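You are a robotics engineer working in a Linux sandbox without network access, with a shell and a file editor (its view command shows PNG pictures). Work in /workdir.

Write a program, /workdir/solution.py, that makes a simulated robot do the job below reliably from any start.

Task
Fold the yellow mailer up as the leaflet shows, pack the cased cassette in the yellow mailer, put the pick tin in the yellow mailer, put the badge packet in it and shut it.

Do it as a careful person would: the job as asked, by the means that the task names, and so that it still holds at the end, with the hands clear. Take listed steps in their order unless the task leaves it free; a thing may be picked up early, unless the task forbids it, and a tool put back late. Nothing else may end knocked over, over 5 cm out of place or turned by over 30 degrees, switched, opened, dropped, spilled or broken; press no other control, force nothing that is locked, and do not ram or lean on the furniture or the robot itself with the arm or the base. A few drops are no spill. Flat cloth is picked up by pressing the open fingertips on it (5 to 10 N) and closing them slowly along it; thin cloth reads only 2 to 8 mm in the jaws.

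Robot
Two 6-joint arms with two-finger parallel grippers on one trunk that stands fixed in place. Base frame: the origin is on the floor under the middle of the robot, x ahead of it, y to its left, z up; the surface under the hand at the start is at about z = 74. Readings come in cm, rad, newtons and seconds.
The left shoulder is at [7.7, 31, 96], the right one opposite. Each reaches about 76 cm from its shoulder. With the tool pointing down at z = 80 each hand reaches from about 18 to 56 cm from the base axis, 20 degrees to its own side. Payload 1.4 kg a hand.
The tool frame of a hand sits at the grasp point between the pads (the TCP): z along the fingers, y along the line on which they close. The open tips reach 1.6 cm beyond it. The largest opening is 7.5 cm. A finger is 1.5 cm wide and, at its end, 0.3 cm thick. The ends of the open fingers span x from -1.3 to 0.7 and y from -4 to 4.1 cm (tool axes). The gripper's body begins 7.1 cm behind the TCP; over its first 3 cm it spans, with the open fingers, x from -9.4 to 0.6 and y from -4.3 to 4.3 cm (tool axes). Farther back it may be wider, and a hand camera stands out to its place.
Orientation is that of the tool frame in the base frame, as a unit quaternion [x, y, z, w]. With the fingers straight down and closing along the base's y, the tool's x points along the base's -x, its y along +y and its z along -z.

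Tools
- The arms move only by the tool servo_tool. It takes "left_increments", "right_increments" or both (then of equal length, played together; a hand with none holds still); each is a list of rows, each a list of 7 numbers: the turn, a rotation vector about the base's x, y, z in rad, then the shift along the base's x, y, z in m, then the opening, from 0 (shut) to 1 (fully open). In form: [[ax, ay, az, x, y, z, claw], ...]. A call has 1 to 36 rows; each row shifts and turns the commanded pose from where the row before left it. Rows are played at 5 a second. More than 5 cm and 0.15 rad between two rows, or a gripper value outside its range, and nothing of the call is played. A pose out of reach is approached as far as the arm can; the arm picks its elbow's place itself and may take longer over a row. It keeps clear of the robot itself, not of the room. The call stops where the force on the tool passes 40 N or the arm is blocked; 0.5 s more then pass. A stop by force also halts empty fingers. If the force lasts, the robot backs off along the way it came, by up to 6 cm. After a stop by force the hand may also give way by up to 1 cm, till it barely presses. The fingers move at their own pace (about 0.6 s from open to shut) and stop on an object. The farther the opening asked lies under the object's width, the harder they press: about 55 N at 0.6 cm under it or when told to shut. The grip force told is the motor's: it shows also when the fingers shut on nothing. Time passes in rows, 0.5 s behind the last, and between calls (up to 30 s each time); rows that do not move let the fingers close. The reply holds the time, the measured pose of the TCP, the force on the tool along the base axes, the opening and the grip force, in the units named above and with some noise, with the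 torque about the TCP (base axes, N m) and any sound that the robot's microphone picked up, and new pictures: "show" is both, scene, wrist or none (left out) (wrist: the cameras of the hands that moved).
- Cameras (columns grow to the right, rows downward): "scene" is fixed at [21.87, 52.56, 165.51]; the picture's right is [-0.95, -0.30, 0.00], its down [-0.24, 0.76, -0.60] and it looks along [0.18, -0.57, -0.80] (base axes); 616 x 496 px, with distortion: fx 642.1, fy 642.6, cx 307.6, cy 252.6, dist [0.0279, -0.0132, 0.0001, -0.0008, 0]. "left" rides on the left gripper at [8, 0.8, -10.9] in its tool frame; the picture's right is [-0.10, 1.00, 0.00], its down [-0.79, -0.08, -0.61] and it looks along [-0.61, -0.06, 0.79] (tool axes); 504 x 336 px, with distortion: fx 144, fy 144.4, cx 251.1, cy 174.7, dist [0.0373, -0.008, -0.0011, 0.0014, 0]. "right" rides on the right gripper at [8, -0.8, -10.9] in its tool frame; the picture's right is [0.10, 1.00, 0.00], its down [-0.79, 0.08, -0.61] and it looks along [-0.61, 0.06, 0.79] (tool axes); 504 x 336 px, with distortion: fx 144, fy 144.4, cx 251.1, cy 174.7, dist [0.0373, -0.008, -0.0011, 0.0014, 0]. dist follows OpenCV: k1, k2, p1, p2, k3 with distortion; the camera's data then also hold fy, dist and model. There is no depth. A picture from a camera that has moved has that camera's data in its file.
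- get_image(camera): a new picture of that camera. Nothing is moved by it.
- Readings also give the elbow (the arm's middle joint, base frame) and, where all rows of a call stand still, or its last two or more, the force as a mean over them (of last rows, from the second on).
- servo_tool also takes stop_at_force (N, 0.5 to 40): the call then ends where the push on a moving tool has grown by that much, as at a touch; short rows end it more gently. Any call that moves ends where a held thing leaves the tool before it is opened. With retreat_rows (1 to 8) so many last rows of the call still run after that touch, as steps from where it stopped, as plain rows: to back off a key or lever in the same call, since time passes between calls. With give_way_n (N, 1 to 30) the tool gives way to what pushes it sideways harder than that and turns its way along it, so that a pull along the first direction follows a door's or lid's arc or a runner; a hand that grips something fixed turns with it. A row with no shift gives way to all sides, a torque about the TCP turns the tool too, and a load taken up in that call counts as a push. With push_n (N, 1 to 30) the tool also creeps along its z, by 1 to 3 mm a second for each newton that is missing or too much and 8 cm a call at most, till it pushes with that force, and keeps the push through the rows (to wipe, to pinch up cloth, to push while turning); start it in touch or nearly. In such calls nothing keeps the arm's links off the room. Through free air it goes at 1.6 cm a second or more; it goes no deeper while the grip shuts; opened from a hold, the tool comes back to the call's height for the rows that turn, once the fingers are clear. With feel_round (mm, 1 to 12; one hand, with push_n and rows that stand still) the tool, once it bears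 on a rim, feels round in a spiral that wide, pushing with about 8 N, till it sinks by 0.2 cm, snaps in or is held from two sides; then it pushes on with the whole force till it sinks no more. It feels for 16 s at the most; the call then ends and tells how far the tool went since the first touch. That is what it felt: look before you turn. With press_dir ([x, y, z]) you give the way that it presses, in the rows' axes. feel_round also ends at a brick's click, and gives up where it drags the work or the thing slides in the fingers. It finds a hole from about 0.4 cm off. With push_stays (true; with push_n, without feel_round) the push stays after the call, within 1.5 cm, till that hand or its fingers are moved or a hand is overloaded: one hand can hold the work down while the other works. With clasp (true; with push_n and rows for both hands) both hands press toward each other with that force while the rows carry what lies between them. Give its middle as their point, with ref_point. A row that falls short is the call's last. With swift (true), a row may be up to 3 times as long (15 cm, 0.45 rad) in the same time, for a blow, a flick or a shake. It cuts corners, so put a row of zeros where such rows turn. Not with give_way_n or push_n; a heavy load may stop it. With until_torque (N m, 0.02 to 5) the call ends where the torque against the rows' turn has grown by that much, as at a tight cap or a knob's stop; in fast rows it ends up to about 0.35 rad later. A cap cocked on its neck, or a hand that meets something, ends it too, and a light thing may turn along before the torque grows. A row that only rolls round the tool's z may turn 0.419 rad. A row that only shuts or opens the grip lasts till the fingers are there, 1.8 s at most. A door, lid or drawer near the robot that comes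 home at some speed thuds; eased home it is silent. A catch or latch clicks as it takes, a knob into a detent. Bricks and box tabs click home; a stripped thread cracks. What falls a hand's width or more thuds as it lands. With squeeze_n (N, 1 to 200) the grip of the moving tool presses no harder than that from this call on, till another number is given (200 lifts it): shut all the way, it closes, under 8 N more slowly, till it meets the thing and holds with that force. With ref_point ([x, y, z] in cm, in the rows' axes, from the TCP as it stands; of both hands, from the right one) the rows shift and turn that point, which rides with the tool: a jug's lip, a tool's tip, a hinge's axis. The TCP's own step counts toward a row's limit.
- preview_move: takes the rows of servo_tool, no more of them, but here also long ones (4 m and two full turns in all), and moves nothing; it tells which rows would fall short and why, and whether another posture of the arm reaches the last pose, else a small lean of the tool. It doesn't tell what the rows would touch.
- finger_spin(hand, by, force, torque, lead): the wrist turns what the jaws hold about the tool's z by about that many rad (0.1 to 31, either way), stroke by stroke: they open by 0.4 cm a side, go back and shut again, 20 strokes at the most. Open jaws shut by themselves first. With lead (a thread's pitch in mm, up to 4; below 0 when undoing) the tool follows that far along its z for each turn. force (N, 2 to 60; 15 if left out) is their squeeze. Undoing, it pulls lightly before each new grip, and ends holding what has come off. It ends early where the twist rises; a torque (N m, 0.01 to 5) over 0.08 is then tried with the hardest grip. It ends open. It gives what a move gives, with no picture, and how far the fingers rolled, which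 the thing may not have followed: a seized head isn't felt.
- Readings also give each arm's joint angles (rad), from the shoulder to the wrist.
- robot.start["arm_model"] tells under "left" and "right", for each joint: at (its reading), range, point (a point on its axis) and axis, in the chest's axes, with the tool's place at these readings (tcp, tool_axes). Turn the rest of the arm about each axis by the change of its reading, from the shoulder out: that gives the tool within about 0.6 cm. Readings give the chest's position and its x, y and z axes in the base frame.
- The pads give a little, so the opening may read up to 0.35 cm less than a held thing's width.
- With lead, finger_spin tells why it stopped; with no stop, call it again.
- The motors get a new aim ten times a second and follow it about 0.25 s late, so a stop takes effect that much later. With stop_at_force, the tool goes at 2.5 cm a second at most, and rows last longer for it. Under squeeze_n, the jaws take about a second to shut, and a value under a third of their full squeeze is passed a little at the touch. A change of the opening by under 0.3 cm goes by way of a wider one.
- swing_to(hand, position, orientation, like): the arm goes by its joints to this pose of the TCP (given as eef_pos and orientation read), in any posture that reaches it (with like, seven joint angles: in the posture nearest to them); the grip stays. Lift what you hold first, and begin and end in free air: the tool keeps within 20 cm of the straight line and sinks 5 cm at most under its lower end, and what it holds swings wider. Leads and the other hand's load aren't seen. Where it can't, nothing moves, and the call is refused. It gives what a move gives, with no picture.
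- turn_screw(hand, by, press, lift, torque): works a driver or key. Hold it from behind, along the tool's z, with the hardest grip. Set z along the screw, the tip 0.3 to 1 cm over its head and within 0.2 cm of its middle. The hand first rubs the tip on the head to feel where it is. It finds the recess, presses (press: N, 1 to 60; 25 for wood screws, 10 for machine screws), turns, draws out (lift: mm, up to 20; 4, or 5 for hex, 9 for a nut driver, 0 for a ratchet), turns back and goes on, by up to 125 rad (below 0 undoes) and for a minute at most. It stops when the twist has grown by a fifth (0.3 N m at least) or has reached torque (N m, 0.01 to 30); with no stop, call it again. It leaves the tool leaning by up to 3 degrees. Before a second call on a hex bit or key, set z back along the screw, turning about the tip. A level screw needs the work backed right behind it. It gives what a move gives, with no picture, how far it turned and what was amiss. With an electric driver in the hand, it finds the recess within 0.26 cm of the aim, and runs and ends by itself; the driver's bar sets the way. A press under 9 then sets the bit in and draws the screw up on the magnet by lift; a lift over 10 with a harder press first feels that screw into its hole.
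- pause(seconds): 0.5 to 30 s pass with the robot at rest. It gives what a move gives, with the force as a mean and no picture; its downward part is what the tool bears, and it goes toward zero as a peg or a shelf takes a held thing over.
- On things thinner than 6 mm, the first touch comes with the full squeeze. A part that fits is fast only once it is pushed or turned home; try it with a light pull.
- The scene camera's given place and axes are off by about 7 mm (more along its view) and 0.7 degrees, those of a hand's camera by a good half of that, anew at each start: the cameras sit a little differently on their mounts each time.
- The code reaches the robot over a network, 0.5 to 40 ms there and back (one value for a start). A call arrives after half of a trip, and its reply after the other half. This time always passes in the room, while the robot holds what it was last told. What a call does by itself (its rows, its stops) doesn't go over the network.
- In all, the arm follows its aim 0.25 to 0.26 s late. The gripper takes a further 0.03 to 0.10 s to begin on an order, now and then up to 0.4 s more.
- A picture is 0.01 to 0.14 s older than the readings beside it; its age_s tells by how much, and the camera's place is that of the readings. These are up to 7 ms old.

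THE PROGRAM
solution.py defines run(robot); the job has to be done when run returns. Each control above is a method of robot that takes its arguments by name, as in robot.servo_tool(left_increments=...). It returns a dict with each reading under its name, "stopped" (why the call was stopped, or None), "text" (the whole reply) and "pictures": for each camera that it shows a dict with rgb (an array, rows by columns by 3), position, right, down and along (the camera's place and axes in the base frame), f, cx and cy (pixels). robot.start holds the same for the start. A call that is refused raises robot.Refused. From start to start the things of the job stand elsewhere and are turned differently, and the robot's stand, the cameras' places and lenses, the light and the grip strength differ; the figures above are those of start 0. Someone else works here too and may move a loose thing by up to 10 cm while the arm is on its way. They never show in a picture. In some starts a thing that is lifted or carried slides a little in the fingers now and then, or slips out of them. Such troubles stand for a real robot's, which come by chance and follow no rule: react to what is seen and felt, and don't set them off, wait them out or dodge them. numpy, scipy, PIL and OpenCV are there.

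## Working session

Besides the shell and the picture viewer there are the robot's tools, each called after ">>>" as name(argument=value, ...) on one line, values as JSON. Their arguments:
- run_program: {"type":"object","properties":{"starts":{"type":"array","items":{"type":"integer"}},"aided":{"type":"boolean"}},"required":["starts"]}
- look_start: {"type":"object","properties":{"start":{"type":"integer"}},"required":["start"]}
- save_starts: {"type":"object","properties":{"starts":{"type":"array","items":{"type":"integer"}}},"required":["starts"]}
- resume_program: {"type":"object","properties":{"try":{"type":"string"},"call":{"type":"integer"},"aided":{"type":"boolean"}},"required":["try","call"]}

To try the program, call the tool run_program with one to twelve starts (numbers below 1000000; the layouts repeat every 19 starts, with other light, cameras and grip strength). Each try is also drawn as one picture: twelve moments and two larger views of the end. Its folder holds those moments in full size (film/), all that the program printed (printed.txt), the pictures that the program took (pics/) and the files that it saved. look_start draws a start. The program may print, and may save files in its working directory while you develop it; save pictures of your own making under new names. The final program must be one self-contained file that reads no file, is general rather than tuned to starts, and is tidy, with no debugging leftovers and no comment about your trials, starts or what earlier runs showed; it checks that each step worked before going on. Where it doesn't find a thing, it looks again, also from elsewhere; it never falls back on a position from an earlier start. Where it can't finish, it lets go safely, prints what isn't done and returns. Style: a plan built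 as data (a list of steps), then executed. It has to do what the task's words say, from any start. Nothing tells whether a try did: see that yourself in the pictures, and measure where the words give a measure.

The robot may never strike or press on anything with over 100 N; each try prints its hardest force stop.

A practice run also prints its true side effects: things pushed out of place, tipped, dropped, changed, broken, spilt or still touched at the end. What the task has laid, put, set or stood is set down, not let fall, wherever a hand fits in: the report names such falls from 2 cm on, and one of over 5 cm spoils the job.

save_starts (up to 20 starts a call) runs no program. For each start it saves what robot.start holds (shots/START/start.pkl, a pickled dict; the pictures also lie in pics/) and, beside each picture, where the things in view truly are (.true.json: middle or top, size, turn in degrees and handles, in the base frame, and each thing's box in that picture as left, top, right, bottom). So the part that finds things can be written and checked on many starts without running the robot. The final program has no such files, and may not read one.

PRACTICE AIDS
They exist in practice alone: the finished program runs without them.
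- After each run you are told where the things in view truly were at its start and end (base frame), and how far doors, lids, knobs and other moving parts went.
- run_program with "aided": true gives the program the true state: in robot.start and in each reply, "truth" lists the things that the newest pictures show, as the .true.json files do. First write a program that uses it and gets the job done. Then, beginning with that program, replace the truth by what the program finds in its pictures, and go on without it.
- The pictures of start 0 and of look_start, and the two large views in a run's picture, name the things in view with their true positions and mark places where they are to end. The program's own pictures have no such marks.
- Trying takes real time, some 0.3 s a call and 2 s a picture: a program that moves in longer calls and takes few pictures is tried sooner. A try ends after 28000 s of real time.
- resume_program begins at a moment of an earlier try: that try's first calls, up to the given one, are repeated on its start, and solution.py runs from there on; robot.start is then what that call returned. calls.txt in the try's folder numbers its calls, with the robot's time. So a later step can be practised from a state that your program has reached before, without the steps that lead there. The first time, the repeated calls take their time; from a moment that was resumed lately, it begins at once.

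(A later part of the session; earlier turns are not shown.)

```bash
cd /workdir && wc -l dev/*.py && cat mk.sh && cat dev/a_kin.py dev/b_move.py
```

```text
   179 dev/a_kin.py
    86 dev/b_move.py
    51 dev/c_model.py
   307 dev/d_sight.py
   151 dev/e_items.py
   116 dev/f_job.py
   205 dev/g_items.py
   412 dev/h_fold.py
    69 dev/i_plan.py
    30 dev/x0.py
    21 dev/x1.py
    47 dev/x10.py
    74 dev/x11.py
    25 dev/x12.py
   109 dev/x13.py
   107 dev/x14.py
   112 dev/x15.py
   204 dev/x16.py
   210 dev/x17.py
   213 dev/x17_ok.py
    22 dev/x2.py
    21 dev/x3.py
    23 dev/x4.py
    47 dev/x5.py
    38 dev/x6.py
    26 dev/x7.py
    20 dev/x8.py
    40 dev/x9.py
     1 dev/x_cal.py
   111 dev/x_common.py
     1 dev/x_state.py
  3078 total
#!/bin/bash
# mk.sh            : final program
# mk.sh dev [RUN STEP] [STOP]: with the recorder; RUN STEP resumes before that step
cd /workdir
cat dev/[a-i]_*.py > solution.py
if [ "$1" = dev ]; then
python3 - "$@" >> solution.py <<'P'
import sys,pickle,glob,base64,os
a=sys.argv[2:]
print('\nSTOP=',int(os.environ.get('STOP',99)))
if a:
    f=glob.glob(f'runs/{a[0]}*/states.pkl')[0]; s=pickle.load(open(f,'rb'))[int(a[1])]
    print('STATE=',repr(base64.b64encode(pickle.dumps(s,2)).decode())); print(f.split('/')[1],'call',s['call'],file=sys.stderr)
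else: print('STATE=None')
P
cat dev/x_dev.py >> solution.py
fi
python3 -m py_compile solution.py
from collections import namedtuple
from itertools import product

import cv2
import numpy as np
from scipy.spatial.transform import Rotation

# Lengths are in cm. Angles are in degrees, except for joint angles and rotation vectors.
TABLE = 74.0
JAWS = 7.5
SIDES = {"right": 1, "left": -1}
OTHER = {"right": "left", "left": "right"}
X, Y, Z = np.eye(3)


# ---------------------------------------------------------------- geometry

def unit(v):
    v = np.asarray(v, float)
    return v / np.linalg.norm(v)


def spin(vector):
    return cv2.Rodrigues(np.asarray(vector, float))[0]


def spin_vector(matrix):
    return Rotation.from_matrix(matrix).as_rotvec()


def turn(axis, degrees):
    return spin(np.asarray(axis, float) * np.radians(degrees))


def frame(position=(0, 0, 0), rotation=None):
    pose = np.eye(4)
    pose[:3, 3] = position
    if rotation is not None:
        pose[:3, :3] = rotation
    return pose


def about(point, axis, degrees):
    rotation = turn(axis, degrees)
    return frame(point - rotation @ point, rotation)


def nudge(six):
    return frame(six[:3], spin(six[3:]))


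def invert(pose):
    return frame(-pose[:3, :3].T @ pose[:3, 3], pose[:3, :3].T)


def carry(pose, points):
    return np.asarray(points, float) @ pose[:3, :3].T + pose[:3, 3]


def blend(a, b, share):
    twist = spin_vector(b[:3, :3] @ a[:3, :3].T)
    return frame(a[:3, 3] + share * (b[:3, 3] - a[:3, 3]), spin(share * twist) @ a[:3, :3])


def gap(a, b):
    """Shift and rotation vector that lead from pose a to pose b."""
    return np.r_[b[:3, 3] - a[:3, 3], spin_vector(b[:3, :3] @ a[:3, :3].T)]


def lever(arm):
    """Maps a small shift and turn at one point to the shift and turn at another, this far from it."""
    matrix = np.eye(6)
    matrix[:3, 3:] = [[0, arm[2], -arm[1]], [-arm[2], 0, arm[0]], [arm[1], -arm[0], 0]]
    return matrix


def wrap(degrees, period=360):
    return (degrees + period / 2) % period - period / 2


def heading(degrees):
    return np.array([np.cos(np.radians(degrees)), np.sin(np.radians(degrees)), 0.0])


def bearing(pose):
    """The heading of a pose's x axis."""
    return np.degrees(np.arctan2(pose[1, 0], pose[0, 0]))


def level(pose):
    """The pose set down flat on the table."""
    return frame((*pose[:2, 3], TABLE), turn(Z, bearing(pose)))


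def attitude(yaw, lean=0.0, toward=0.0):
    """Tool axes: fingers down, the hand's back toward yaw, then the fingers leant toward a heading."""
    return turn(heading(toward - 90), lean) @ turn(Z, yaw) @ np.diag([-1.0, 1.0, -1.0])


# ---------------------------------------------------------------- arm model

class Kinematics:
    """An arm's chain, with small unknown errors at every link and at the camera's mount."""

    JOINTS = [0, 1, 3, 4, 5, 6]
    WRIST = np.array([-4.4, 0.0, -16.7])
    SPREAD = np.r_[[0.6] * 3, np.radians([0.65] * 3),                       # the arm's foot
                   [0.14] * 18,                                             # link lengths
                   np.radians([0.45, 0.45, 0.45, 2.0, 2.0, 2.0]),           # joint zeros
                   [0.3] * 3, np.radians([0.35] * 3)]                       # camera mount

    def __init__(self, model, chest):
        self.zero = np.array(model["at"])[self.JOINTS]
        self.limits = np.array(model["range"])[self.JOINTS]
        self.points = np.array(model["point"])[self.JOINTS] + chest
        self.axes = np.array([unit(model["axis"][j]) for j in self.JOINTS])
        tool = Rotation.from_matrix(np.array(model["tool_axes"]).T).as_matrix()
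        self.tool = frame(model["tcp"] + chest, tool)
        self.error = np.zeros(len(self.SPREAD))
        self.sense = np.sign(self.axes[0, 2])

    def links(self, q):
        """Nominal joint points, joint axes, link rotations and the tool's pose."""
        pose, points, axes, rotations = np.eye(4), [], [], []
        for point, axis, angle in zip(self.points, self.axes, np.degrees(q - self.zero)):
            pose = pose @ about(point, axis, angle)
            points.append(carry(pose, point))
            axes.append(pose[:3, :3] @ axis)
            rotations.append(pose[:3, :3])
        return np.array(points), np.array(axes), rotations, pose @ self.tool

    def nominal(self, q):
        return self.links(q)[3]

    def sensitivity(self, q):
        """The nominal tool pose, and how each error parameter shifts and turns it."""
        points, axes, rotations, tool = self.links(q)
        tcp = tool[:3, 3]
        slope = np.zeros((6, len(self.SPREAD)))
        slope[:, :6] = lever(tcp - points[0])
        slope[:3, 6:24] = np.hstack(rotations)
        slope[:, 24:30] = np.r_[np.cross(axes, tcp - points).T, axes.T]
        return tool, slope

    def actual(self, pose):
        """Where the tool truly is when it reads this pose."""
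        offset = self.sensitivity(self.solve(pose)[0])[1] @ self.error
        return frame(pose[:3, 3] + offset[:3], spin(offset[3:]) @ pose[:3, :3])

    def solve(self, pose):
        """Joint angles for a nominal pose, and the room left to the nearest joint limit (rad)."""
        wrist = carry(pose, self.WRIST) - self.points[0]
        azimuth = np.arctan2(wrist[1], wrist[0])
        local = spin(-azimuth * Z) @ pose[:3, :3]
        pitch = np.arctan2(-local[2, 2], local[0, 2])
        sway = np.arcsin(np.clip(local[1, 2], -1, 1))
        bent = spin(pitch * Y) @ spin(sway * Z) @ spin(np.pi / 2 * Y)
        twist = bent.T @ local
        roll = np.arctan2(twist[1, 0], twist[0, 0])
        out = np.hypot(*wrist[:2]) - 2.0 - 7.3 * np.cos(pitch)
        up = wrist[2] + self.points[0, 2] - self.points[1, 2] + 7.3 * np.sin(pitch)
        upper, fore, crook = 26.4, 25.22, 0.2402
        cosine = (out ** 2 + up ** 2 - upper ** 2 - fore ** 2) / (2 * upper * fore)
        bend = np.arccos(np.clip(cosine, -1, 1))
        shoulder = np.arctan2(out, up) - np.arctan2(fore * np.sin(bend), upper + fore * np.cos(bend))
        elbow = bend + crook
        q = np.array([self.sense * azimuth, shoulder, elbow, pitch - shoulder - elbow + np.pi / 2,
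                      np.pi / 2 - self.sense * sway, self.sense * roll])
        room = min((q - self.limits[:, 0]).min(), (self.limits[:, 1] - q).min(), 2 * (0.96 - cosine))
        return q, room

    def command_for(self, pose):
        """The pose to command so that the tool truly gets to this one."""
        command = pose
        for _ in range(2):
            offset = self.sensitivity(self.solve(command)[0])[1] @ self.error
            command = frame(pose[:3, 3] - offset[:3], spin(-offset[3:]) @ pose[:3, :3])
        return command


# ---------------------------------------------------------------- moving

class Trouble(Exception):
    """A step did not work out."""


class Hands:
    """Both arms: their commanded poses, their readings, and moves given as true poses."""

    CORNERS = np.array([*product((-9.4, 0.6), (-4.3, 4.3), (-7.1, -10)), *product((6.7, 9.3), (-2, 2), (-9.6, -12.2)),
                        *product((-7.4, -1.4), (-3, 3), [-20])])

    def __init__(self, robot):
        self.robot = robot
        self.reading = robot.start
        chest = np.array(robot.start["chest position"])
        self.arm = {side: Kinematics(robot.start["arm_model"][side], chest) for side in SIDES}
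        self.command = {side: self.read_pose(side) for side in SIDES}
        self.aim = dict(self.command)
        self.opening = {side: JAWS for side in SIDES}

    def read_pose(self, side):
        rotation = Rotation.from_quat(self.reading[side + "_orientation"]).as_matrix()
        return frame(self.reading[side + "_eef_pos"], rotation)

    def pose(self, side):
        return self.arm[side].actual(self.read_pose(side))

    def force(self, side):
        return np.array(self.reading[side + "_force"])

    def width(self, side):
        return self.reading[side + "_gripper_width"]

    def reaches(self, side, *poses):
        """Whether the arm gets to all these poses with the hand clear of the table and of the robot's shelf."""
        for pose in poses:
            x, y, z = carry(pose, self.CORNERS).T
            if z.min() < TABLE + 0.8 or np.any((x < 17) & (abs(y) < 43) & (z < 87.3)):
                return False
            arm = self.arm[side]
            if arm.solve(pose)[1] < 0 or arm.solve(arm.command_for(pose))[1] < 0.05:
                return False
        return True

    def play(self, rows, **options):
        """Sends each hand's rows of (command pose, opening); returns why the arms stopped early, or None."""
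        for first in range(0, len(next(iter(rows.values()))), 36):
            increments = {}
            for side in rows:
                increments[side + "_increments"] = []
                for pose, opening in rows[side][first:first + 36]:
                    step = gap(self.command[side], pose)
                    increments[side + "_increments"].append(
                        [*map(float, np.r_[step[3:], step[:3] / 100, np.clip(opening / JAWS, 0, 1)])])
                    self.command[side], self.opening[side] = pose, opening
            self.reading = self.robot.servo_tool(**increments, **options)
            short = [line for line in self.reading["text"].splitlines() if "out of reach" in line]
            if self.reading["stopped"] or short:
                for side in rows:
                    self.command[side], self.aim[side] = self.read_pose(side), self.pose(side)
                if short:
                    raise Trouble(short[0])
                return self.reading["stopped"]
        return None

    def move(self, paths, step=4.0, rest=0, **options):
        """Moves hands together along straight legs through their lists of (true pose, opening)."""
        rows = {side: [] for side in paths}
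        for leg in range(max(len(path) for path in paths.values())):
            goals = {side: path[min(leg, len(path) - 1)] for side, path in paths.items()}
            spans = [gap(self.aim[side], goals[side][0]) for side in paths]
            count = max(max(np.linalg.norm(s[:3]) / step, np.linalg.norm(s[3:]) / 0.13) for s in spans)
            count = max(1, int(np.ceil(count - 0.05)))
            for side, (goal, opening) in goals.items():
                start, before = rows[side][-1] if rows[side] else (self.command[side], self.opening[side])
                end = self.arm[side].command_for(goal)
                rows[side] += [(blend(start, end, share), before + share * (opening - before))
                               for share in np.arange(1, count + 1) / count]
                self.aim[side] = goal
        for side in rows:
            for pose, _ in rows[side]:
                if self.arm[side].solve(pose)[1] < 0:
                    raise Trouble(f"the {side} hand cannot reach {pose[:3, 3].round()}")
        return self.play({side: rows[side] + rows[side][-1:] * rest for side in rows}, **options)
```

```bash
cd /workdir && cat dev/c_model.py dev/d_sight.py
```

```text
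# ---------------------------------------------------------------- the mailer
# Its frame has the origin under the middle of the base, x to the right and y toward the lid.

CARD = 0.3


def mirrored(half):
    return half + [(-x, y) for x, y in half[::-1]]


def cut_pattern():
    """Each panel's parent, the way it sticks out, its crease's distance that way, and its flat outline."""
    panels = {
        "base": (None, None, 0, mirrored([(9.32, -5.9), (9.32, 5.9)])),
        "front wall": ("base", -Y, 5.9, mirrored([(0.2, -12.1), (0.8, -12.4), (1.1, -13.15), (9, -13.15), (9, -5.9)])),
        "back wall": ("base", Y, 5.9, mirrored([(9, 5.9), (9, 13.2)])),
        "lid": ("back wall", Y, 13.2, mirrored([(8.3, 13.2), (8.3, 24.75)])),
        "tuck": ("lid", Y, 24.75, mirrored([(7.85, 24.75), (7.8, 29.5), (7.5, 30.5), (6.8, 31.2), (5.8, 31.55)])),
    }
    ear = [(9, 6.2), (14, 6.2), (14.35, 6.6), (14.35, 11.4), (11.9, 12.8), (9, 13)]
    inner = [(17.32, -5.6), (24.25, -5.35), (24.25, -4.1), (24.55, -4.1), (24.55, -2.1), (24.25, -2.1)]
    wing = [(8.18, 13.45), (9.5, 13.7), (10.7, 14.3), (12, 15.3), (13.3, 16.7), (14.6, 18.3), (14.6, 21.75),
            (8.18, 24.1)]
    for side, sign in SIDES.items():
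        for name, parent, crease, outline in [
            ("front ear", "front wall", 9, [(x, -y) for x, y in ear[::-1]]),
            ("back ear", "back wall", 9, ear),
            ("outer wall", "base", 9.32, [(9.32, -6), (16.63, -6), (16.63, 6), (9.32, 6)]),
            ("wall top", f"{side} outer wall", 16.63, [(16.63, -5.65), (17.32, -5.65), (17.32, 5.65), (16.63, 5.65)]),
            ("inner wall", f"{side} wall top", 17.32, inner + [(x, -y) for x, y in inner[::-1]]),
            ("lid wing", "lid", 8.18, wing),
        ]:
            panels[f"{side} {name}"] = (parent, sign * X, crease, [(sign * x, y) for x, y in outline[::sign]])
    return panels


PANELS = cut_pattern()


def placement(name, folds):
    """Takes a panel from its place in the flat blank to its place under these fold angles."""
    parent, outward, crease, _ = PANELS[name]
    if parent is None:
        return np.eye(4)
    return placement(parent, folds) @ about(outward * crease + Z * CARD / 2, np.cross(outward, Z), folds.get(name, 0))


def spot(name, folds, x, y, z=0.0):
    """Where a point of a panel gets to; z is 0 on its outer face."""
    return carry(placement(name, folds), [x, y, z])


# ---------------------------------------------------------------- pictures

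def beads(*rods):
    """Rows of (x, y, z, radius) strung along rods, each given by its two end balls."""
    return np.vstack([np.linspace(a, b, 2 + int(np.linalg.norm(np.subtract(a, b)[:3]) / min(a[3], b[3])))
                      for a, b in rods])


def robot_balls(hands):
    """Balls that cover the robot, to tell which parts of a picture it hides."""
    balls = [beads(*[((x, -40, 83.2, 4.8), (x, 40, 83.2, 4.8)) for x in (12.7, 6, -1)])]
    for side, arm in hands.arm.items():
        joints, axes = arm.links(arm.solve(hands.read_pose(side))[0])[:2]
        balls.append(beads(*[([*a, 6.0], [*b, 5.5]) for a, b in zip(joints[:3], joints[1:4])]))
        rods = [((-4.4, 0, -11, 3.6), (-4.4, 0, -21, 4.0)), ((0, 0, -11, 1.2), (8, 0, -11, 1.2)),
                ((8, -0.8, -11, 2.2), (8, 0.8, -11, 2.2))]
        rods += [((x, -3.6, -8.3, 2.3), (x, 3.6, -8.3, 2.3)) for x in (-1, -4.4, -7.8)]
        for sign in (-1, 1):
            inner = sign * hands.width(side) / 2
            rods += [((0, inner + sign * 0.2, 1.1, 1.0), (x, inner + sign * 1.3, -6.2, 2.0)) for x in (-0.5, -3.5, -6.5)]
        hand = beads(*rods)
        balls.append(np.c_[carry(hands.pose(side), hand[:, :3]), hand[:, 3]])
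        motor = joints[4] + 6.5 * np.sign(arm.axes[4, 0]) * axes[4]
        balls.append(beads(([*joints[3], 4.5], [*motor, 4.5]), ([*joints[4], 4.0], [*motor, 4.5])))
    return np.vstack(balls)


class View:
    """A picture with its camera, and how the errors of arms and mounts displace that camera."""

    COARSE = 4

    def __init__(self, picture, slope, errors, balls):
        self.rgb = cv2.GaussianBlur(picture["rgb"].astype(np.float32), (0, 0), 0.6)
        self.given = frame(picture["position"], np.c_[picture["right"], picture["down"], picture["along"]])
        self.lens = np.array([[picture["f"], 0, picture["cx"]], [0, picture["fy"], picture["cy"]], [0, 0, 1]])
        self.dist = np.array(picture["dist"], float)
        self.slope = slope
        self.displace(slope @ errors)
        green, blue = self.rgb[..., 1], self.rgb[..., 2]
        yellow = (np.minimum(green, self.rgb[..., 0]) - blue) / (green + 12)
        self.layers = np.dstack([yellow, np.log(green + 12), self.clear_range(balls)])
        some = self.rgb[::6, ::6].reshape(-1, 3)
        grey = some[(some.min(1) > 0.62 * some.max(1)) & (some.min(1) > 50) & (some.max(1) < 245)]
        white = np.median(np.r_[grey / grey[:, 1:2], np.ones((20, 3))], 0)
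        self.hsv = cv2.cvtColor((self.rgb / white / 255).astype(np.float32), cv2.COLOR_RGB2HSV)

    def displace(self, six):
        self.pose = frame(self.given[:3, 3] + six[:3], spin(six[3:]) @ self.given[:3, :3])
        self.eye = self.pose[:3, 3]

    def rays(self, pixels):
        flat = cv2.undistortPoints(np.asarray(pixels, float).reshape(-1, 1, 2), self.lens, self.dist)[:, 0]
        rays = np.c_[flat, np.ones(len(flat))] @ self.pose[:3, :3].T
        return rays / np.linalg.norm(rays, axis=1, keepdims=True)

    def pixels(self, points):
        """Where points show in the picture; far outside it if they are not in front of the lens."""
        local = carry(invert(self.pose), points)
        depth = np.maximum(local[..., 2], 1e-3)
        x, y = local[..., 0] / depth, local[..., 1] / depth
        k1, k2, p1, p2, _ = self.dist
        r2 = x * x + y * y
        radial = 1 + k1 * r2 + k2 * r2 * r2
        flat = np.stack([x * radial + 2 * p1 * x * y + p2 * (r2 + 2 * x * x),
                         y * radial + 2 * p2 * x * y + p1 * (r2 + 2 * y * y)], -1)
        limit = 1.1 * np.sum((self.lens[:2, 2] / self.lens[0, 0]) ** 2)
        return np.where((r2 < limit)[..., None], flat * np.diag(self.lens)[:2] + self.lens[:2, 2], -1e4)

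    def clear_range(self, balls):
        """For each pixel, how far the camera sees before the robot is in the way."""
        height, width = self.rgb.shape[:2]
        grid = (np.mgrid[:height // self.COARSE, :width // self.COARSE] + 0.5) * self.COARSE - 0.5
        rays = self.rays(np.dstack(grid[::-1]))
        clear = np.full(len(rays), 500.0)
        for *centre, radius in balls:
            centre = centre - self.eye
            distance = np.linalg.norm(centre)
            if distance > radius + 2.5:
                covered = rays @ centre > np.sqrt(distance ** 2 - radius ** 2)
                clear[covered] = np.minimum(clear[covered], distance - radius / 2)
        clear = clear.reshape(grid.shape[1:]).astype(np.float32)
        return cv2.resize(clear, (width, height), interpolation=cv2.INTER_NEAREST)

    def sample(self, pixels, layers=None):
        pixels = pixels.astype(np.float32)
        return cv2.remap(self.layers if layers is None else layers, pixels[..., 0], pixels[..., 1], cv2.INTER_LINEAR)


# ---------------------------------------------------------------- finding the mailer

class Outline:
    """Points along the edges of all panels, and a map that tells which panel lies where in the blank."""

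    SCALE, MARGIN = 10, 36
    NAMES = list(PANELS)
    GRID = np.array([[x, y, 0] for x in np.arange(-24, 25, 3) for y in np.arange(-12, 32, 2.5)], float)

    def __init__(self):
        self.map = np.full([2 * self.SCALE * self.MARGIN] * 2, 255, np.uint8)
        owner, points, tangents = [], [], []
        for index, (_, _, _, corners) in enumerate(PANELS.values()):
            corners = np.array(corners, float)
            cv2.fillPoly(self.map, [np.round((corners + self.MARGIN) * self.SCALE).astype(np.int32)], index)
            for a, b in zip(corners, np.roll(corners, -1, 0)):
                count = int(np.linalg.norm(b - a) / 0.8)
                for share in (np.arange(count) + 0.5) / max(count, 1):
                    owner.append(index)
                    points.append([*(a + share * (b - a)), CARD / 2])
                    tangents.append([*unit(b - a), 0])
        self.owner, self.points, self.tangents = np.array(owner), np.array(points), np.array(tangents)
        self.hangs_on = np.eye(len(PANELS), dtype=bool)
        for index, (parent, *_) in enumerate(PANELS.values()):
            if parent:
                self.hangs_on[index] |= self.hangs_on[self.NAMES.index(parent)]

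    def panel_at(self, xy):
        cells = np.clip(np.round((xy + self.MARGIN) * self.SCALE), 0, len(self.map) - 1).astype(int)
        return self.map[cells[..., 1], cells[..., 0]]

    def first_hit(self, poses, eye, targets):
        """The first panel on the way from the eye through each target, and how far past the target it is."""
        rotations = poses[:, :3, :3]
        origins = np.einsum("kji,kj->ki", rotations, eye - poses[:, :3, 3])[:, None]
        rays = (targets - eye) @ rotations
        share = (CARD / 2 - origins[..., 2]) / (rays[..., 2] + 1e-9)
        hit = self.panel_at(origins[..., :2] + share[..., None] * rays[..., :2]) == np.arange(len(poses))[:, None]
        share = np.where(hit & (share > 0), share, np.inf)
        return share.argmin(0), (share.min(0) - 1) * np.linalg.norm(targets - eye, axis=1)

    def edges(self, poses, eye, among=None):
        """Visible edge points: their panel, place, the way across the edge, and whether no card is behind."""
        chosen = slice(None) if among is None else among[self.owner]
        owner = self.owner[chosen]
        rotations = poses[owner, :3, :3]
        points = np.einsum("nij,nj->ni", rotations, self.points[chosen]) + poses[owner, :3, 3]
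        tangents = np.einsum("nij,nj->ni", rotations, self.tangents[chosen])
        normals = rotations[:, :, 2]
        across = np.cross(tangents, points - eye)
        broadside = np.linalg.norm(across, axis=1) / np.linalg.norm(points - eye, axis=1)
        across /= np.linalg.norm(across, axis=1, keepdims=True)
        across *= np.sign((across * np.cross(tangents, normals)).sum(1))[:, None]
        inner = points - 0.1 * across
        points = points + CARD / 2 * normals * np.clip(4 * (across * normals).sum(1), -1, 1)[:, None]
        behind, beyond = self.first_hit(poses, eye, points + 0.3 * across)
        level = (abs((poses[behind, :3, 2] * normals).sum(1)) > 0.95) & (abs(beyond) < 1.5)
        seen = (self.first_hit(poses, eye, inner)[1] > -0.5) & (beyond > -0.7) & ~level & (broadside > 0.3)
        return owner[seen], points[seen], across[seen], np.isinf(beyond[seen])


def edge_profiles(view, points, across, free, reach):
    """Searches across each edge point: offsets in cm, edge strength at each, and the pixels to a cm."""
    centre = view.pixels(points)
    step = (view.pixels(points + 0.02 * across) - centre) / 0.02
    scale = np.linalg.norm(step, axis=1, keepdims=True) + 1e-6
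    span = np.clip(scale * reach, 2.0, 45.0)
    offsets = np.linspace(-1, 1, 25) * span
    half = np.maximum(1.3, span / 12)
    before, after = (view.sample(centre[:, None] + (offsets + shift)[..., None] * (step / scale)[:, None])
                     for shift in (-half, half))
    rim = (before[..., 0] - after[..., 0] - 0.08) / 0.25 * (before[..., 0] > 0.45)
    fold = (abs(before[..., 1] - after[..., 1]) - 0.04) / 0.2 * (np.minimum(before, after)[..., 0] > 0.4)
    shown = np.minimum(before, after)[..., 2] > np.linalg.norm(points - view.eye, axis=1)[:, None]
    shown &= shown[:, 12:13]
    return offsets / scale, np.maximum(np.where(free[:, None], rim, fold), 0) * shown, scale[:, 0], shown[:, 12]


class Mailer:
    """What is known of the mailer, and of the errors of arms and cameras, from all pictures so far."""

    PER_ARM = len(Kinematics.SPREAD)
    WOBBLE = np.r_[[0.09] * 3, np.radians([0.16] * 3)]

    def __init__(self, hands):
        self.hands = hands
        self.outline = Outline()
        self.pose = frame((38, 0, TABLE))
        self.folds, self.locked = dict.fromkeys(PANELS, 0.0), set()
        spread = np.r_[Kinematics.SPREAD, Kinematics.SPREAD, [0.6] * 3, np.radians([0.5] * 3)]
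        self.errors, self.certainty = np.zeros(len(spread)), np.diag(spread ** -2.0)

    def columns(self, side):
        first = list(SIDES).index(side) * self.PER_ARM
        return slice(first, first + self.PER_ARM)

    def view(self, camera, picture):
        slope = np.zeros((6, len(self.errors)))
        if camera in SIDES:
            arm = self.hands.arm[camera]
            tool, part = arm.sensitivity(arm.solve(self.hands.read_pose(camera))[0])
            part = lever(picture["position"] - tool[:3, 3]) @ part
            part[:, -6:] = np.kron(np.eye(2), tool[:3, :3])
            slope[:, self.columns(camera)] = part
        else:
            slope[:, -6:] = np.eye(6)
        return View(picture, slope, self.errors, robot_balls(self.hands))

    def panel_poses(self, **changed):
        return np.array([self.pose @ placement(name, {**self.folds, **changed}) for name in PANELS])

    def search(self, views, radius, swing):
        """Finds the mailer on the table, within a radius and a turn of where it was, by the yellow in the pictures."""
        owner = self.outline.panel_at(Outline.GRID[:, :2])
        flat, owner = Outline.GRID[owner < 255], owner[owner < 255]
        poses = np.array([placement(name, self.folds) for name in PANELS])[owner]
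        points = np.einsum("nij,nj->ni", poses[:, :3, :3], flat) + poses[:, :3, 3]
        for cell, angle in ((2.5, 10), (1, 3)):
            steps = np.arange(-round(radius / cell), round(radius / cell) + 1) * cell
            shifts, best = np.array([[x, y, 0] for x in steps for y in steps]), (-np.inf, None)
            for yaw in np.arange(-round(swing / angle), round(swing / angle) + 1) * angle:
                pose = level(self.pose) @ frame(rotation=turn(Z, yaw))
                places, score = carry(pose, points) + shifts[:, None], 0
                for view in views:
                    seen = view.sample(view.pixels(places))
                    shown = seen[..., 2] > np.linalg.norm(places - view.eye, axis=2)
                    score = score + (np.clip((seen[..., 0] - 0.55) * 10, -1, 1) * shown).sum(1)
                best = max(best, (score.max(), frame(shifts[score.argmax()]) @ pose), key=lambda entry: entry[0])
            self.pose, radius, swing = best[1], 3, 9

    def track(self, views, doubt, ranges):
        """Fits the pose, known to within doubt, and the folds named in ranges; tells if the pictures bear it out."""
        sure = ~self.outline.hangs_on[:, [Outline.NAMES.index(name) for name in ranges]].any(1)
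        spread = (doubt, doubt, 0.1, 1, 1, 3 * doubt)
        before = self.pose, self.folds
        for radius in (0, 12):
            self.pose, self.folds = level(before[0]), dict(before[1])
            if radius:
                self.search(views, radius, 40)
            self.fit(views, np.geomspace(1.5 * doubt + 0.5, 0.5, int(5 + 2 * doubt)), spread, among=sure)
            for name, (low, high) in ranges.items():
                self.scan(views, name, low, high)
            self.fit(views, (1, 0.7, 0.5, 0.4), spread, dict.fromkeys(ranges, 6))
            found, count = np.array([self.support([view]) for view in views]).T
            if found.sum() > 0.55 * (count.sum() + 15):
                good = [view for view, agrees in zip(views, found > 0.5 * count) if agrees]
                self.errors, self.certainty = self.fit(good, (1, 0.6, 0.4, 0.3), spread, dict.fromkeys(ranges, 6))
                for side in SIDES:
                    self.hands.arm[side].error = self.errors[self.columns(side)]
                for view in views:
                    view.displace(view.slope @ self.errors)
                return True
        self.pose, self.folds = before
        return False

    def support(self, views, name=None, **changed):
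        """How many of the visible edge points of a panel and those on it lie on an edge, and how many there are."""
        among = self.outline.hangs_on[:, Outline.NAMES.index(name or "base")]
        poses, found, count = self.panel_poses(**changed), 0.0, 0
        for view in views:
            _, points, across, free = self.outline.edges(poses, view.eye, among)
            if len(points):
                offsets, strength, _, shown = edge_profiles(view, points, across, free, 0.3)
                found += (np.minimum(strength, 1) * (1 - 0.3 * np.linspace(-1, 1, 25) ** 2)).max(1).sum()
                count += shown.sum()
        return found, count

    def scan(self, views, name, low, high):
        """Sets a fold to the angle in this range that the pictures bear out best."""
        angles = np.arange(low, high + 1, 4.0)
        found, count = np.array([self.support(views, name, **{name: angle}) for angle in angles]).T
        self.folds[name] = angles[np.argmax(found - 0.45 * count - abs(angles - self.folds[name]) / 30)]

    def fit(self, views, reaches, doubt, loose=(), among=None):
        """Moves pose and folds onto the edges seen, and returns what these tell of the errors."""
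        known, first = len(self.errors), 6 + len(PANELS)
        slack = [0.05 if name in self.locked else dict(loose).get(name, 1.5) for name in PANELS]
        spread = np.r_[doubt[:3], np.radians([*doubt[3:], *slack]), np.ones(known), np.tile(self.WOBBLE, len(views))]
        shared = slice(first, first + known)
        prior = np.diag(spread ** -2.0)
        prior[shared, shared] = self.certainty
        start, start_folds, change = self.pose, np.array(list(self.folds.values())), np.zeros(len(spread))
        for reach in reaches:
            normal, pull, poses = prior.copy(), -prior @ change, self.panel_poses()
            for index, view in enumerate(views):
                own = slice(first + known + 6 * index, first + known + 6 * index + 6)
                view.displace(view.slope @ (self.errors + change[shared]) + change[own])
                rows, offsets, weights = self.measure(view, poses, reach, among)
                mapping = np.zeros((first + 6, len(spread)))
                mapping[:first, :first] = np.eye(first)
                mapping[first:, shared], mapping[first:, own] = view.slope, np.eye(6)
                normal += mapping.T @ (rows.T * weights @ rows) @ mapping
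                pull += mapping.T @ (rows.T * weights @ offsets)
            change += np.linalg.solve(normal, pull)
            self.pose = frame(start[:3, 3] + change[:3], spin(change[3:6]) @ start[:3, :3])
            self.folds = dict(zip(PANELS, start_folds + np.degrees(change[6:first])))
        return self.errors + change[shared], np.linalg.inv(np.linalg.inv(normal)[shared, shared])

    def measure(self, view, poses, reach, among):
        """Offsets of the edges in a picture, their weights, and how pose, folds and camera would move them."""
        owner, points, across, free = self.outline.edges(poses, view.eye, among)
        offsets, strength, scale, _ = edge_profiles(view, points, across, free, reach)
        peak = np.minimum(strength, 1.5) * (1 - 0.6 * np.linspace(-1, 1, 25) ** 2)
        near = abs(np.arange(25) - peak.argmax(1)[:, None]) <= 1 + 12 / np.clip(scale * reach, 2, 45)[:, None]
        offset = (offsets * near * strength ** 3).sum(1) / ((near * strength ** 3).sum(1) + 1e-9)
        noise = (0.6 / scale) ** 2 + np.where(free, 0.12, 0.3) ** 2 + (0.25 * reach) ** 2
        weights = np.minimum(peak.max(1), 1) / noise / (1 + offset ** 2 / (0.1 * reach ** 2 + (0.8 / scale) ** 2))
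        moment = np.cross(points, across)
        hinges = np.zeros((len(points), len(PANELS)))
        for index, (parent, outward, crease, _) in enumerate(PANELS.values()):
            if parent:
                axis, pivot = poses[index, :3, :3] @ np.cross(outward, Z), carry(poses[index], outward * crease)
                hinges[:, index] = (moment - np.cross(pivot, across)) @ axis * self.outline.hangs_on[owner, index]
        rows = np.c_[across, moment - np.cross(self.pose[:3, 3], across), hinges,
                     -across, np.cross(view.eye, across) - moment]
        return rows, offset, weights
```

```bash
cd /workdir && cat dev/e_items.py dev/f_job.py
```

```text
# ---------------------------------------------------------------- finding the things to pack

class Item:
    """A box-shaped thing of one colour. Its frame is at its middle, with x along it and y across the grip."""

    SLIDING, IN_HAND = [0, 1, 5], [0, 2, 4]

    def __init__(self, name, side, sizes, hue, coloured):
        self.name, self.side, self.sizes, self.hue, self.coloured = name, side, sizes, hue, coloured
        self.size, self.pose, self.packed = np.array(sizes[0]), None, False

    def footprint(self, pose, along, across):
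        """Points that cover the item at a pose, with these margins."""
        half = self.size[:2] / 2 + (along, across)
        return carry(pose, [(*(half * shares), 0) for shares in product(np.linspace(-1, 1, 7), repeat=2)])

    def covers(self, points, margin):
        return (abs(carry(invert(self.pose), points)[..., :2]) < self.size[:2] / 2 + margin).all(-1)

    def mask(self, view):
        hue, saturation, value = np.moveaxis(view.hsv, 2, 0)
        centre, width, vivid = self.hue
        mask = ((abs(wrap(hue - centre)) < width) & (saturation > vivid) & (value > 0.16)).astype(np.uint8)
        for contour in cv2.findContours(mask, cv2.RETR_EXTERNAL, cv2.CHAIN_APPROX_SIMPLE)[0]:
            cv2.drawContours(mask, [contour], 0, 1, cv2.FILLED)
        return cv2.morphologyEx(mask, cv2.MORPH_CLOSE, np.ones((3, 3), np.uint8)) > 0

    def shows(self, view):
        """The share of the item's body, where it is thought to be, that has its colour in a picture."""
        pixels = view.pixels(self.footprint(self.pose, -0.3, -0.3))
        return view.sample(pixels[None], self.mask(view).astype(np.float32)).mean()

    def evidence(self, view, mask, centre):
        """Rays through the unhidden pixels round a place, and which of these pixels have the item's colour."""
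        distance = np.linalg.norm(centre - view.eye)
        corners = view.pixels(centre + 0.62 * self.size[0] * np.array(list(product((-1, 1), repeat=3))))
        corners = corners[corners[:, 0] > -5e3]
        if len(corners) < 4:
            return np.zeros((0, 3)), np.zeros(0, bool)
        low, high = (np.clip(edge, 0, mask.shape[::-1]).astype(int) for edge in (corners.min(0), corners.max(0)))
        stride = 1 + int(np.sqrt(np.prod(high - low) / 4000))
        rows, columns = np.mgrid[low[1]:high[1]:stride, low[0]:high[0]:stride].reshape(2, -1)
        shown = (view.layers[rows, columns, 2] > distance + 3) | mask[rows, columns]
        rows, columns = rows[shown], columns[shown]
        rays = view.rays(np.c_[columns, rows]) if len(rows) else np.zeros((0, 3))
        near = np.linalg.norm(np.cross(rays, centre - view.eye), axis=1) < 0.5 * self.size[0] + 3.5
        return rays[near], mask[rows, columns][near]

    def overlap(self, pose, samples):
        """Intersection over union of the item's silhouettes and its colour."""
        high = self.size / 2
        low = np.r_[-high[:2], high[2] - min(self.coloured, self.size[2])]
        shared, total = 0, 0
        for eye, rays, coloured in samples:
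            origin, local = carry(invert(pose), eye), rays @ pose[:3, :3] + 1e-9
            a, b = (low - origin) / local, (high - origin) / local
            enter = np.minimum(a, b)
            hit = enter.max(1) < np.maximum(a, b).min(1)
            counted = ~(hit & (enter.argmax(1) == 2) & (self.size[2] > self.size[1]))
            shared += np.sum(hit & coloured & counted)
            total += np.sum((hit | coloured) & counted)
        return shared / (total + 40)

    def fit(self, views, pose, freedoms, turns=(0,)):
        """Shifts and turns a pose till the silhouettes match; returns the match and the pose."""
        samples = [(view.eye, *self.evidence(view, self.mask(view), pose[:3, 3])) for view in views]
        moves = np.r_[np.eye(6)[freedoms], -np.eye(6)[freedoms]] * [1, 1, 1, 0.2, 0.2, 0.2]
        results = []
        for angle in turns:
            best = pose @ frame(rotation=turn(Z, angle))
            match, step = self.overlap(best, samples), 1.0
            while step > 0.06:
                trials = [best @ nudge(step * move) for move in moves]
                matches = [self.overlap(trial, samples) for trial in trials]
                if max(matches) > match:
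                    match, best = max(matches), trials[np.argmax(matches)]
                else:
                    step /= 2
            results.append((match, best))
        return max(results, key=lambda result: result[0])

    def search(self, views):
        """Looks all over the table for the item, resting any way it can; keeps the pose if the match is good."""
        best = (0.0, None, self.size)
        for size in self.sizes:
            self.size, places = np.array(size), []
            for view in views:
                _, _, stats, centres = cv2.connectedComponentsWithStats(self.mask(view).astype(np.uint8))
                for area, ray in zip(stats[1:, 4], view.rays(centres)[1:]):
                    distance = (TABLE + size[2] / 2 - view.eye[2]) / min(ray[2], -1e-3)
                    place = view.eye + distance * ray
                    extent = area * (distance / view.lens[0, 0]) ** 2 * (ray @ view.pose[:3, 2]) ** 3
                    if area > 25 and 3 < extent < 130 and 12 < place[0] < 85 and abs(place[1]) < 60:
                        places.append((extent, place))
            tried = []
            for _, place in sorted(places, key=lambda entry: -entry[0]):
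                if len(tried) < 4 and all(np.linalg.norm(place - other) > 3 for other in tried):
                    tried.append(place)
                    found = (*self.fit(views, frame(place), self.SLIDING, (0, 60, 120)), self.size)
                    best = max(best, found, key=lambda entry: entry[0])
        match, self.pose, self.size = best
        return match


def things_to_pack():
    return [Item("cased cassette", "right", [(10.9, 1.7, 6.9), (10.9, 6.9, 1.7)], (200, 22, 0.22), 7),
            Item("pick tin", "left", [(7.1, 4.7, 1.6)], (-3, 12, 0.27), 0.6),
            Item("badge packet", "left", [(7.0, 5.0, 1.6)], (138, 42, 0.13), 7)]


# ---------------------------------------------------------------- free room on the table

class Room:
    """A map, in cells of half a cm, of where the table is free of everything but the things of the job."""

    CELL, CORNER, SHAPE = 0.5, np.array([10.0, -60.0]), (160, 240)

    def __init__(self, views, mailer, items):
        ground = np.dstack([*np.mgrid[:self.SHAPE[0], :self.SHAPE[1]] * self.CELL + self.CORNER[:, None, None],
                            np.full(self.SHAPE, TABLE)])
        busy, seen = 0, 0
        for view in views:
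            pixels, distance = view.pixels(ground), np.linalg.norm(ground - view.eye, axis=2)
            layers, hsv = view.sample(pixels), view.sample(pixels, view.hsv)
            shown = cv2.erode((layers[..., 2] > distance).astype(np.uint8), np.ones((5, 5), np.uint8))
            contrast = cv2.morphologyEx(layers[..., 1], cv2.MORPH_GRADIENT, np.ones((3, 3), np.uint8))
            weight = shown * (view.lens[0, 0] / distance) ** 2 * (view.eye[2] - TABLE) / distance
            busy, seen = busy + weight * ((contrast > 0.13) | (hsv[..., 1] > 0.3)), seen + weight
        plain = (seen > 0) & (busy < 0.5 * seen)
        blank = mailer.outline.panel_at(carry(invert(mailer.pose), ground)[..., :2]) < 255
        ours = blank | np.any([item.covers(ground, 1.0) for item in items], axis=0)
        ours = cv2.dilate(ours.astype(np.uint8), np.ones((7, 7), np.uint8)) > 0
        free = cv2.morphologyEx((plain | ours).astype(np.uint8), cv2.MORPH_OPEN, np.ones((5, 5), np.uint8))
        labels = cv2.connectedComponents(free, connectivity=4)[1]
        free = labels == np.bincount(labels[blank]).argmax()
        first = free.argmax(0)[free.any(0)]
        self.near = self.CORNER[0] + self.CELL * np.median(first)
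        self.free = free & (ground[..., 0] >= self.near)

    def is_free(self, points):
        cells = np.round((points[..., :2] - self.CORNER) / self.CELL).astype(int)
        cells = np.clip(cells, 0, np.array(self.SHAPE) - 1)
        return self.free[cells[..., 0], cells[..., 1]]

    def far(self, y):
        """How far ahead the table is free over the width of the lid."""
        xs = np.arange(45, 89, self.CELL)
        free = self.is_free(np.dstack(np.meshgrid(xs, y + np.arange(-9, 10))))
        return xs[np.argmax(np.r_[free.mean(0)[:-1] < 0.7, True])]


# ---------------------------------------------------------------- the job at hand

WORLD = np.eye(4)


def put(point, rotation, aside=0.0, depth=1.6):
    """The pose of a tool so turned whose fingertip, this far aside of its middle, is at the point."""
    return frame(np.asarray(point) - rotation @ [0.05, aside, depth], rotation)


def leaning(x, y, z, lean=0):
    """In the mailer's frame: fingertips at a point, with the hand's back and its lean toward the lid."""
    return put((x, y, z), attitude(90, lean, 90))


def raised(pose, height):
    return frame((0, 0, height)) @ pose


def backed(pose, distance):
    return pose @ frame((0, 0, -distance))


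def squared(x, y):
    """The mailer's pose at a place on the table, with its lid away from the robot."""
    return frame((x, y, TABLE), turn(Z, -90))


class Job:
    """The robot and what it knows. Paths are lists of (tool pose, opening), by default in the mailer's frame."""

    def __init__(self, robot):
        self.robot = robot
        self.hands = Hands(robot)
        self.mailer = Mailer(self.hands)
        self.items = {item.name: item for item in things_to_pack()}
        self.room = None
        self.middle = -4.0
        self.unsure = {}

    @property
    def folds(self):
        return self.mailer.folds

    def views(self, *cameras):
        return [self.mailer.view(camera, self.robot.get_image(camera=camera)["pictures"][camera])
                for camera in cameras or ("scene", *SIDES)]

    def expect(self, name, angle, low, high):
        """Notes that a fold is about to change, so that the next look measures it."""
        self.folds[name], self.unsure[name] = angle, (low, high)

    def look(self, doubt=1.0):
        views = self.views()
        if not self.mailer.track(views, doubt, self.unsure):
            raise Trouble("the mailer does not look as expected")
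        self.unsure = {}
        return views

    def move(self, paths, base=None, **options):
        base = self.mailer.pose if base is None else base
        paths = {side: [(base @ pose, opening) for pose, opening in path] for side, path in paths.items()}
        stopped = self.hands.move(paths, **options)
        if stopped:
            raise Trouble(f"the arms stopped: {stopped}")

    def go(self, side, *path, **options):
        self.move({side: path}, **options)

    def aim(self, side):
        return invert(self.mailer.pose) @ self.hands.aim[side]

    def grip(self, side, opening, **options):
        self.go(side, (self.aim(side), opening), **options)

    def pinch(self, side, low, high, **options):
        """Shuts the fingers and makes sure that they hold something of about this thickness."""
        self.grip(side, 0, rest=2, **options)
        self.check_hold(side, low, high)

    def check_hold(self, side, low, high):
        if not low < self.hands.width(side) < high:
            raise Trouble(f"the {side} fingers read {self.hands.width(side):.1f} cm")

    def reaches(self, side, *poses):
        return self.hands.reaches(side, *[self.mailer.pose @ pose for pose in poses])

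    def easiest(self, side, choices, poses_for):
        """The first choice whose poses are all in reach."""
        for choice in choices:
            if self.reaches(side, *poses_for(choice)):
                return choice
        raise Trouble(f"the work is out of the {side} hand's reach")

    def towards(self, place, share=1.0):
        """The motion, in the mailer's frame, that takes the mailer this share of the way to a place."""
        return invert(self.mailer.pose) @ blend(self.mailer.pose, place, np.clip(share, 0, 1))

    def hold_down(self, side, x, y, lean=0, opening=3, depth=2.4):
        """Presses the fingertips on card that lies on the table."""
        lean = self.easiest(side, range(lean, 50, 5), lambda lean: [leaning(x, y, z, lean) for z in (12, -depth)])
        self.go(side, (leaning(x, y, 12, lean), opening), (leaning(x, y, 1.5, lean), opening))
        self.go(side, (leaning(x, y, CARD - depth, lean), opening), step=0.7)

    def stand_by(self, *sides):
        """Takes hands up and out to the sides, from where their cameras see the work."""
        paths = {}
        for side in sides or SIDES:
            now, opening = self.hands.aim[side], self.hands.opening[side]
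            home = put((34, self.middle - SIDES[side] * 21, TABLE + 17), attitude(0, 20, 0))
            rise = max(0, TABLE + 13 - now[2, 3])
            ways = [frame(now[:3, 3] + rise * Z, blend(now, home, share)[:3, :3]) for share in (0, 0.25, 0.5, 1)]
            paths[side] = [(next((way for way in ways if self.hands.reaches(side, way)), home), opening), (home, 4)]
        self.move(paths, WORLD, squeeze_n=200)
```

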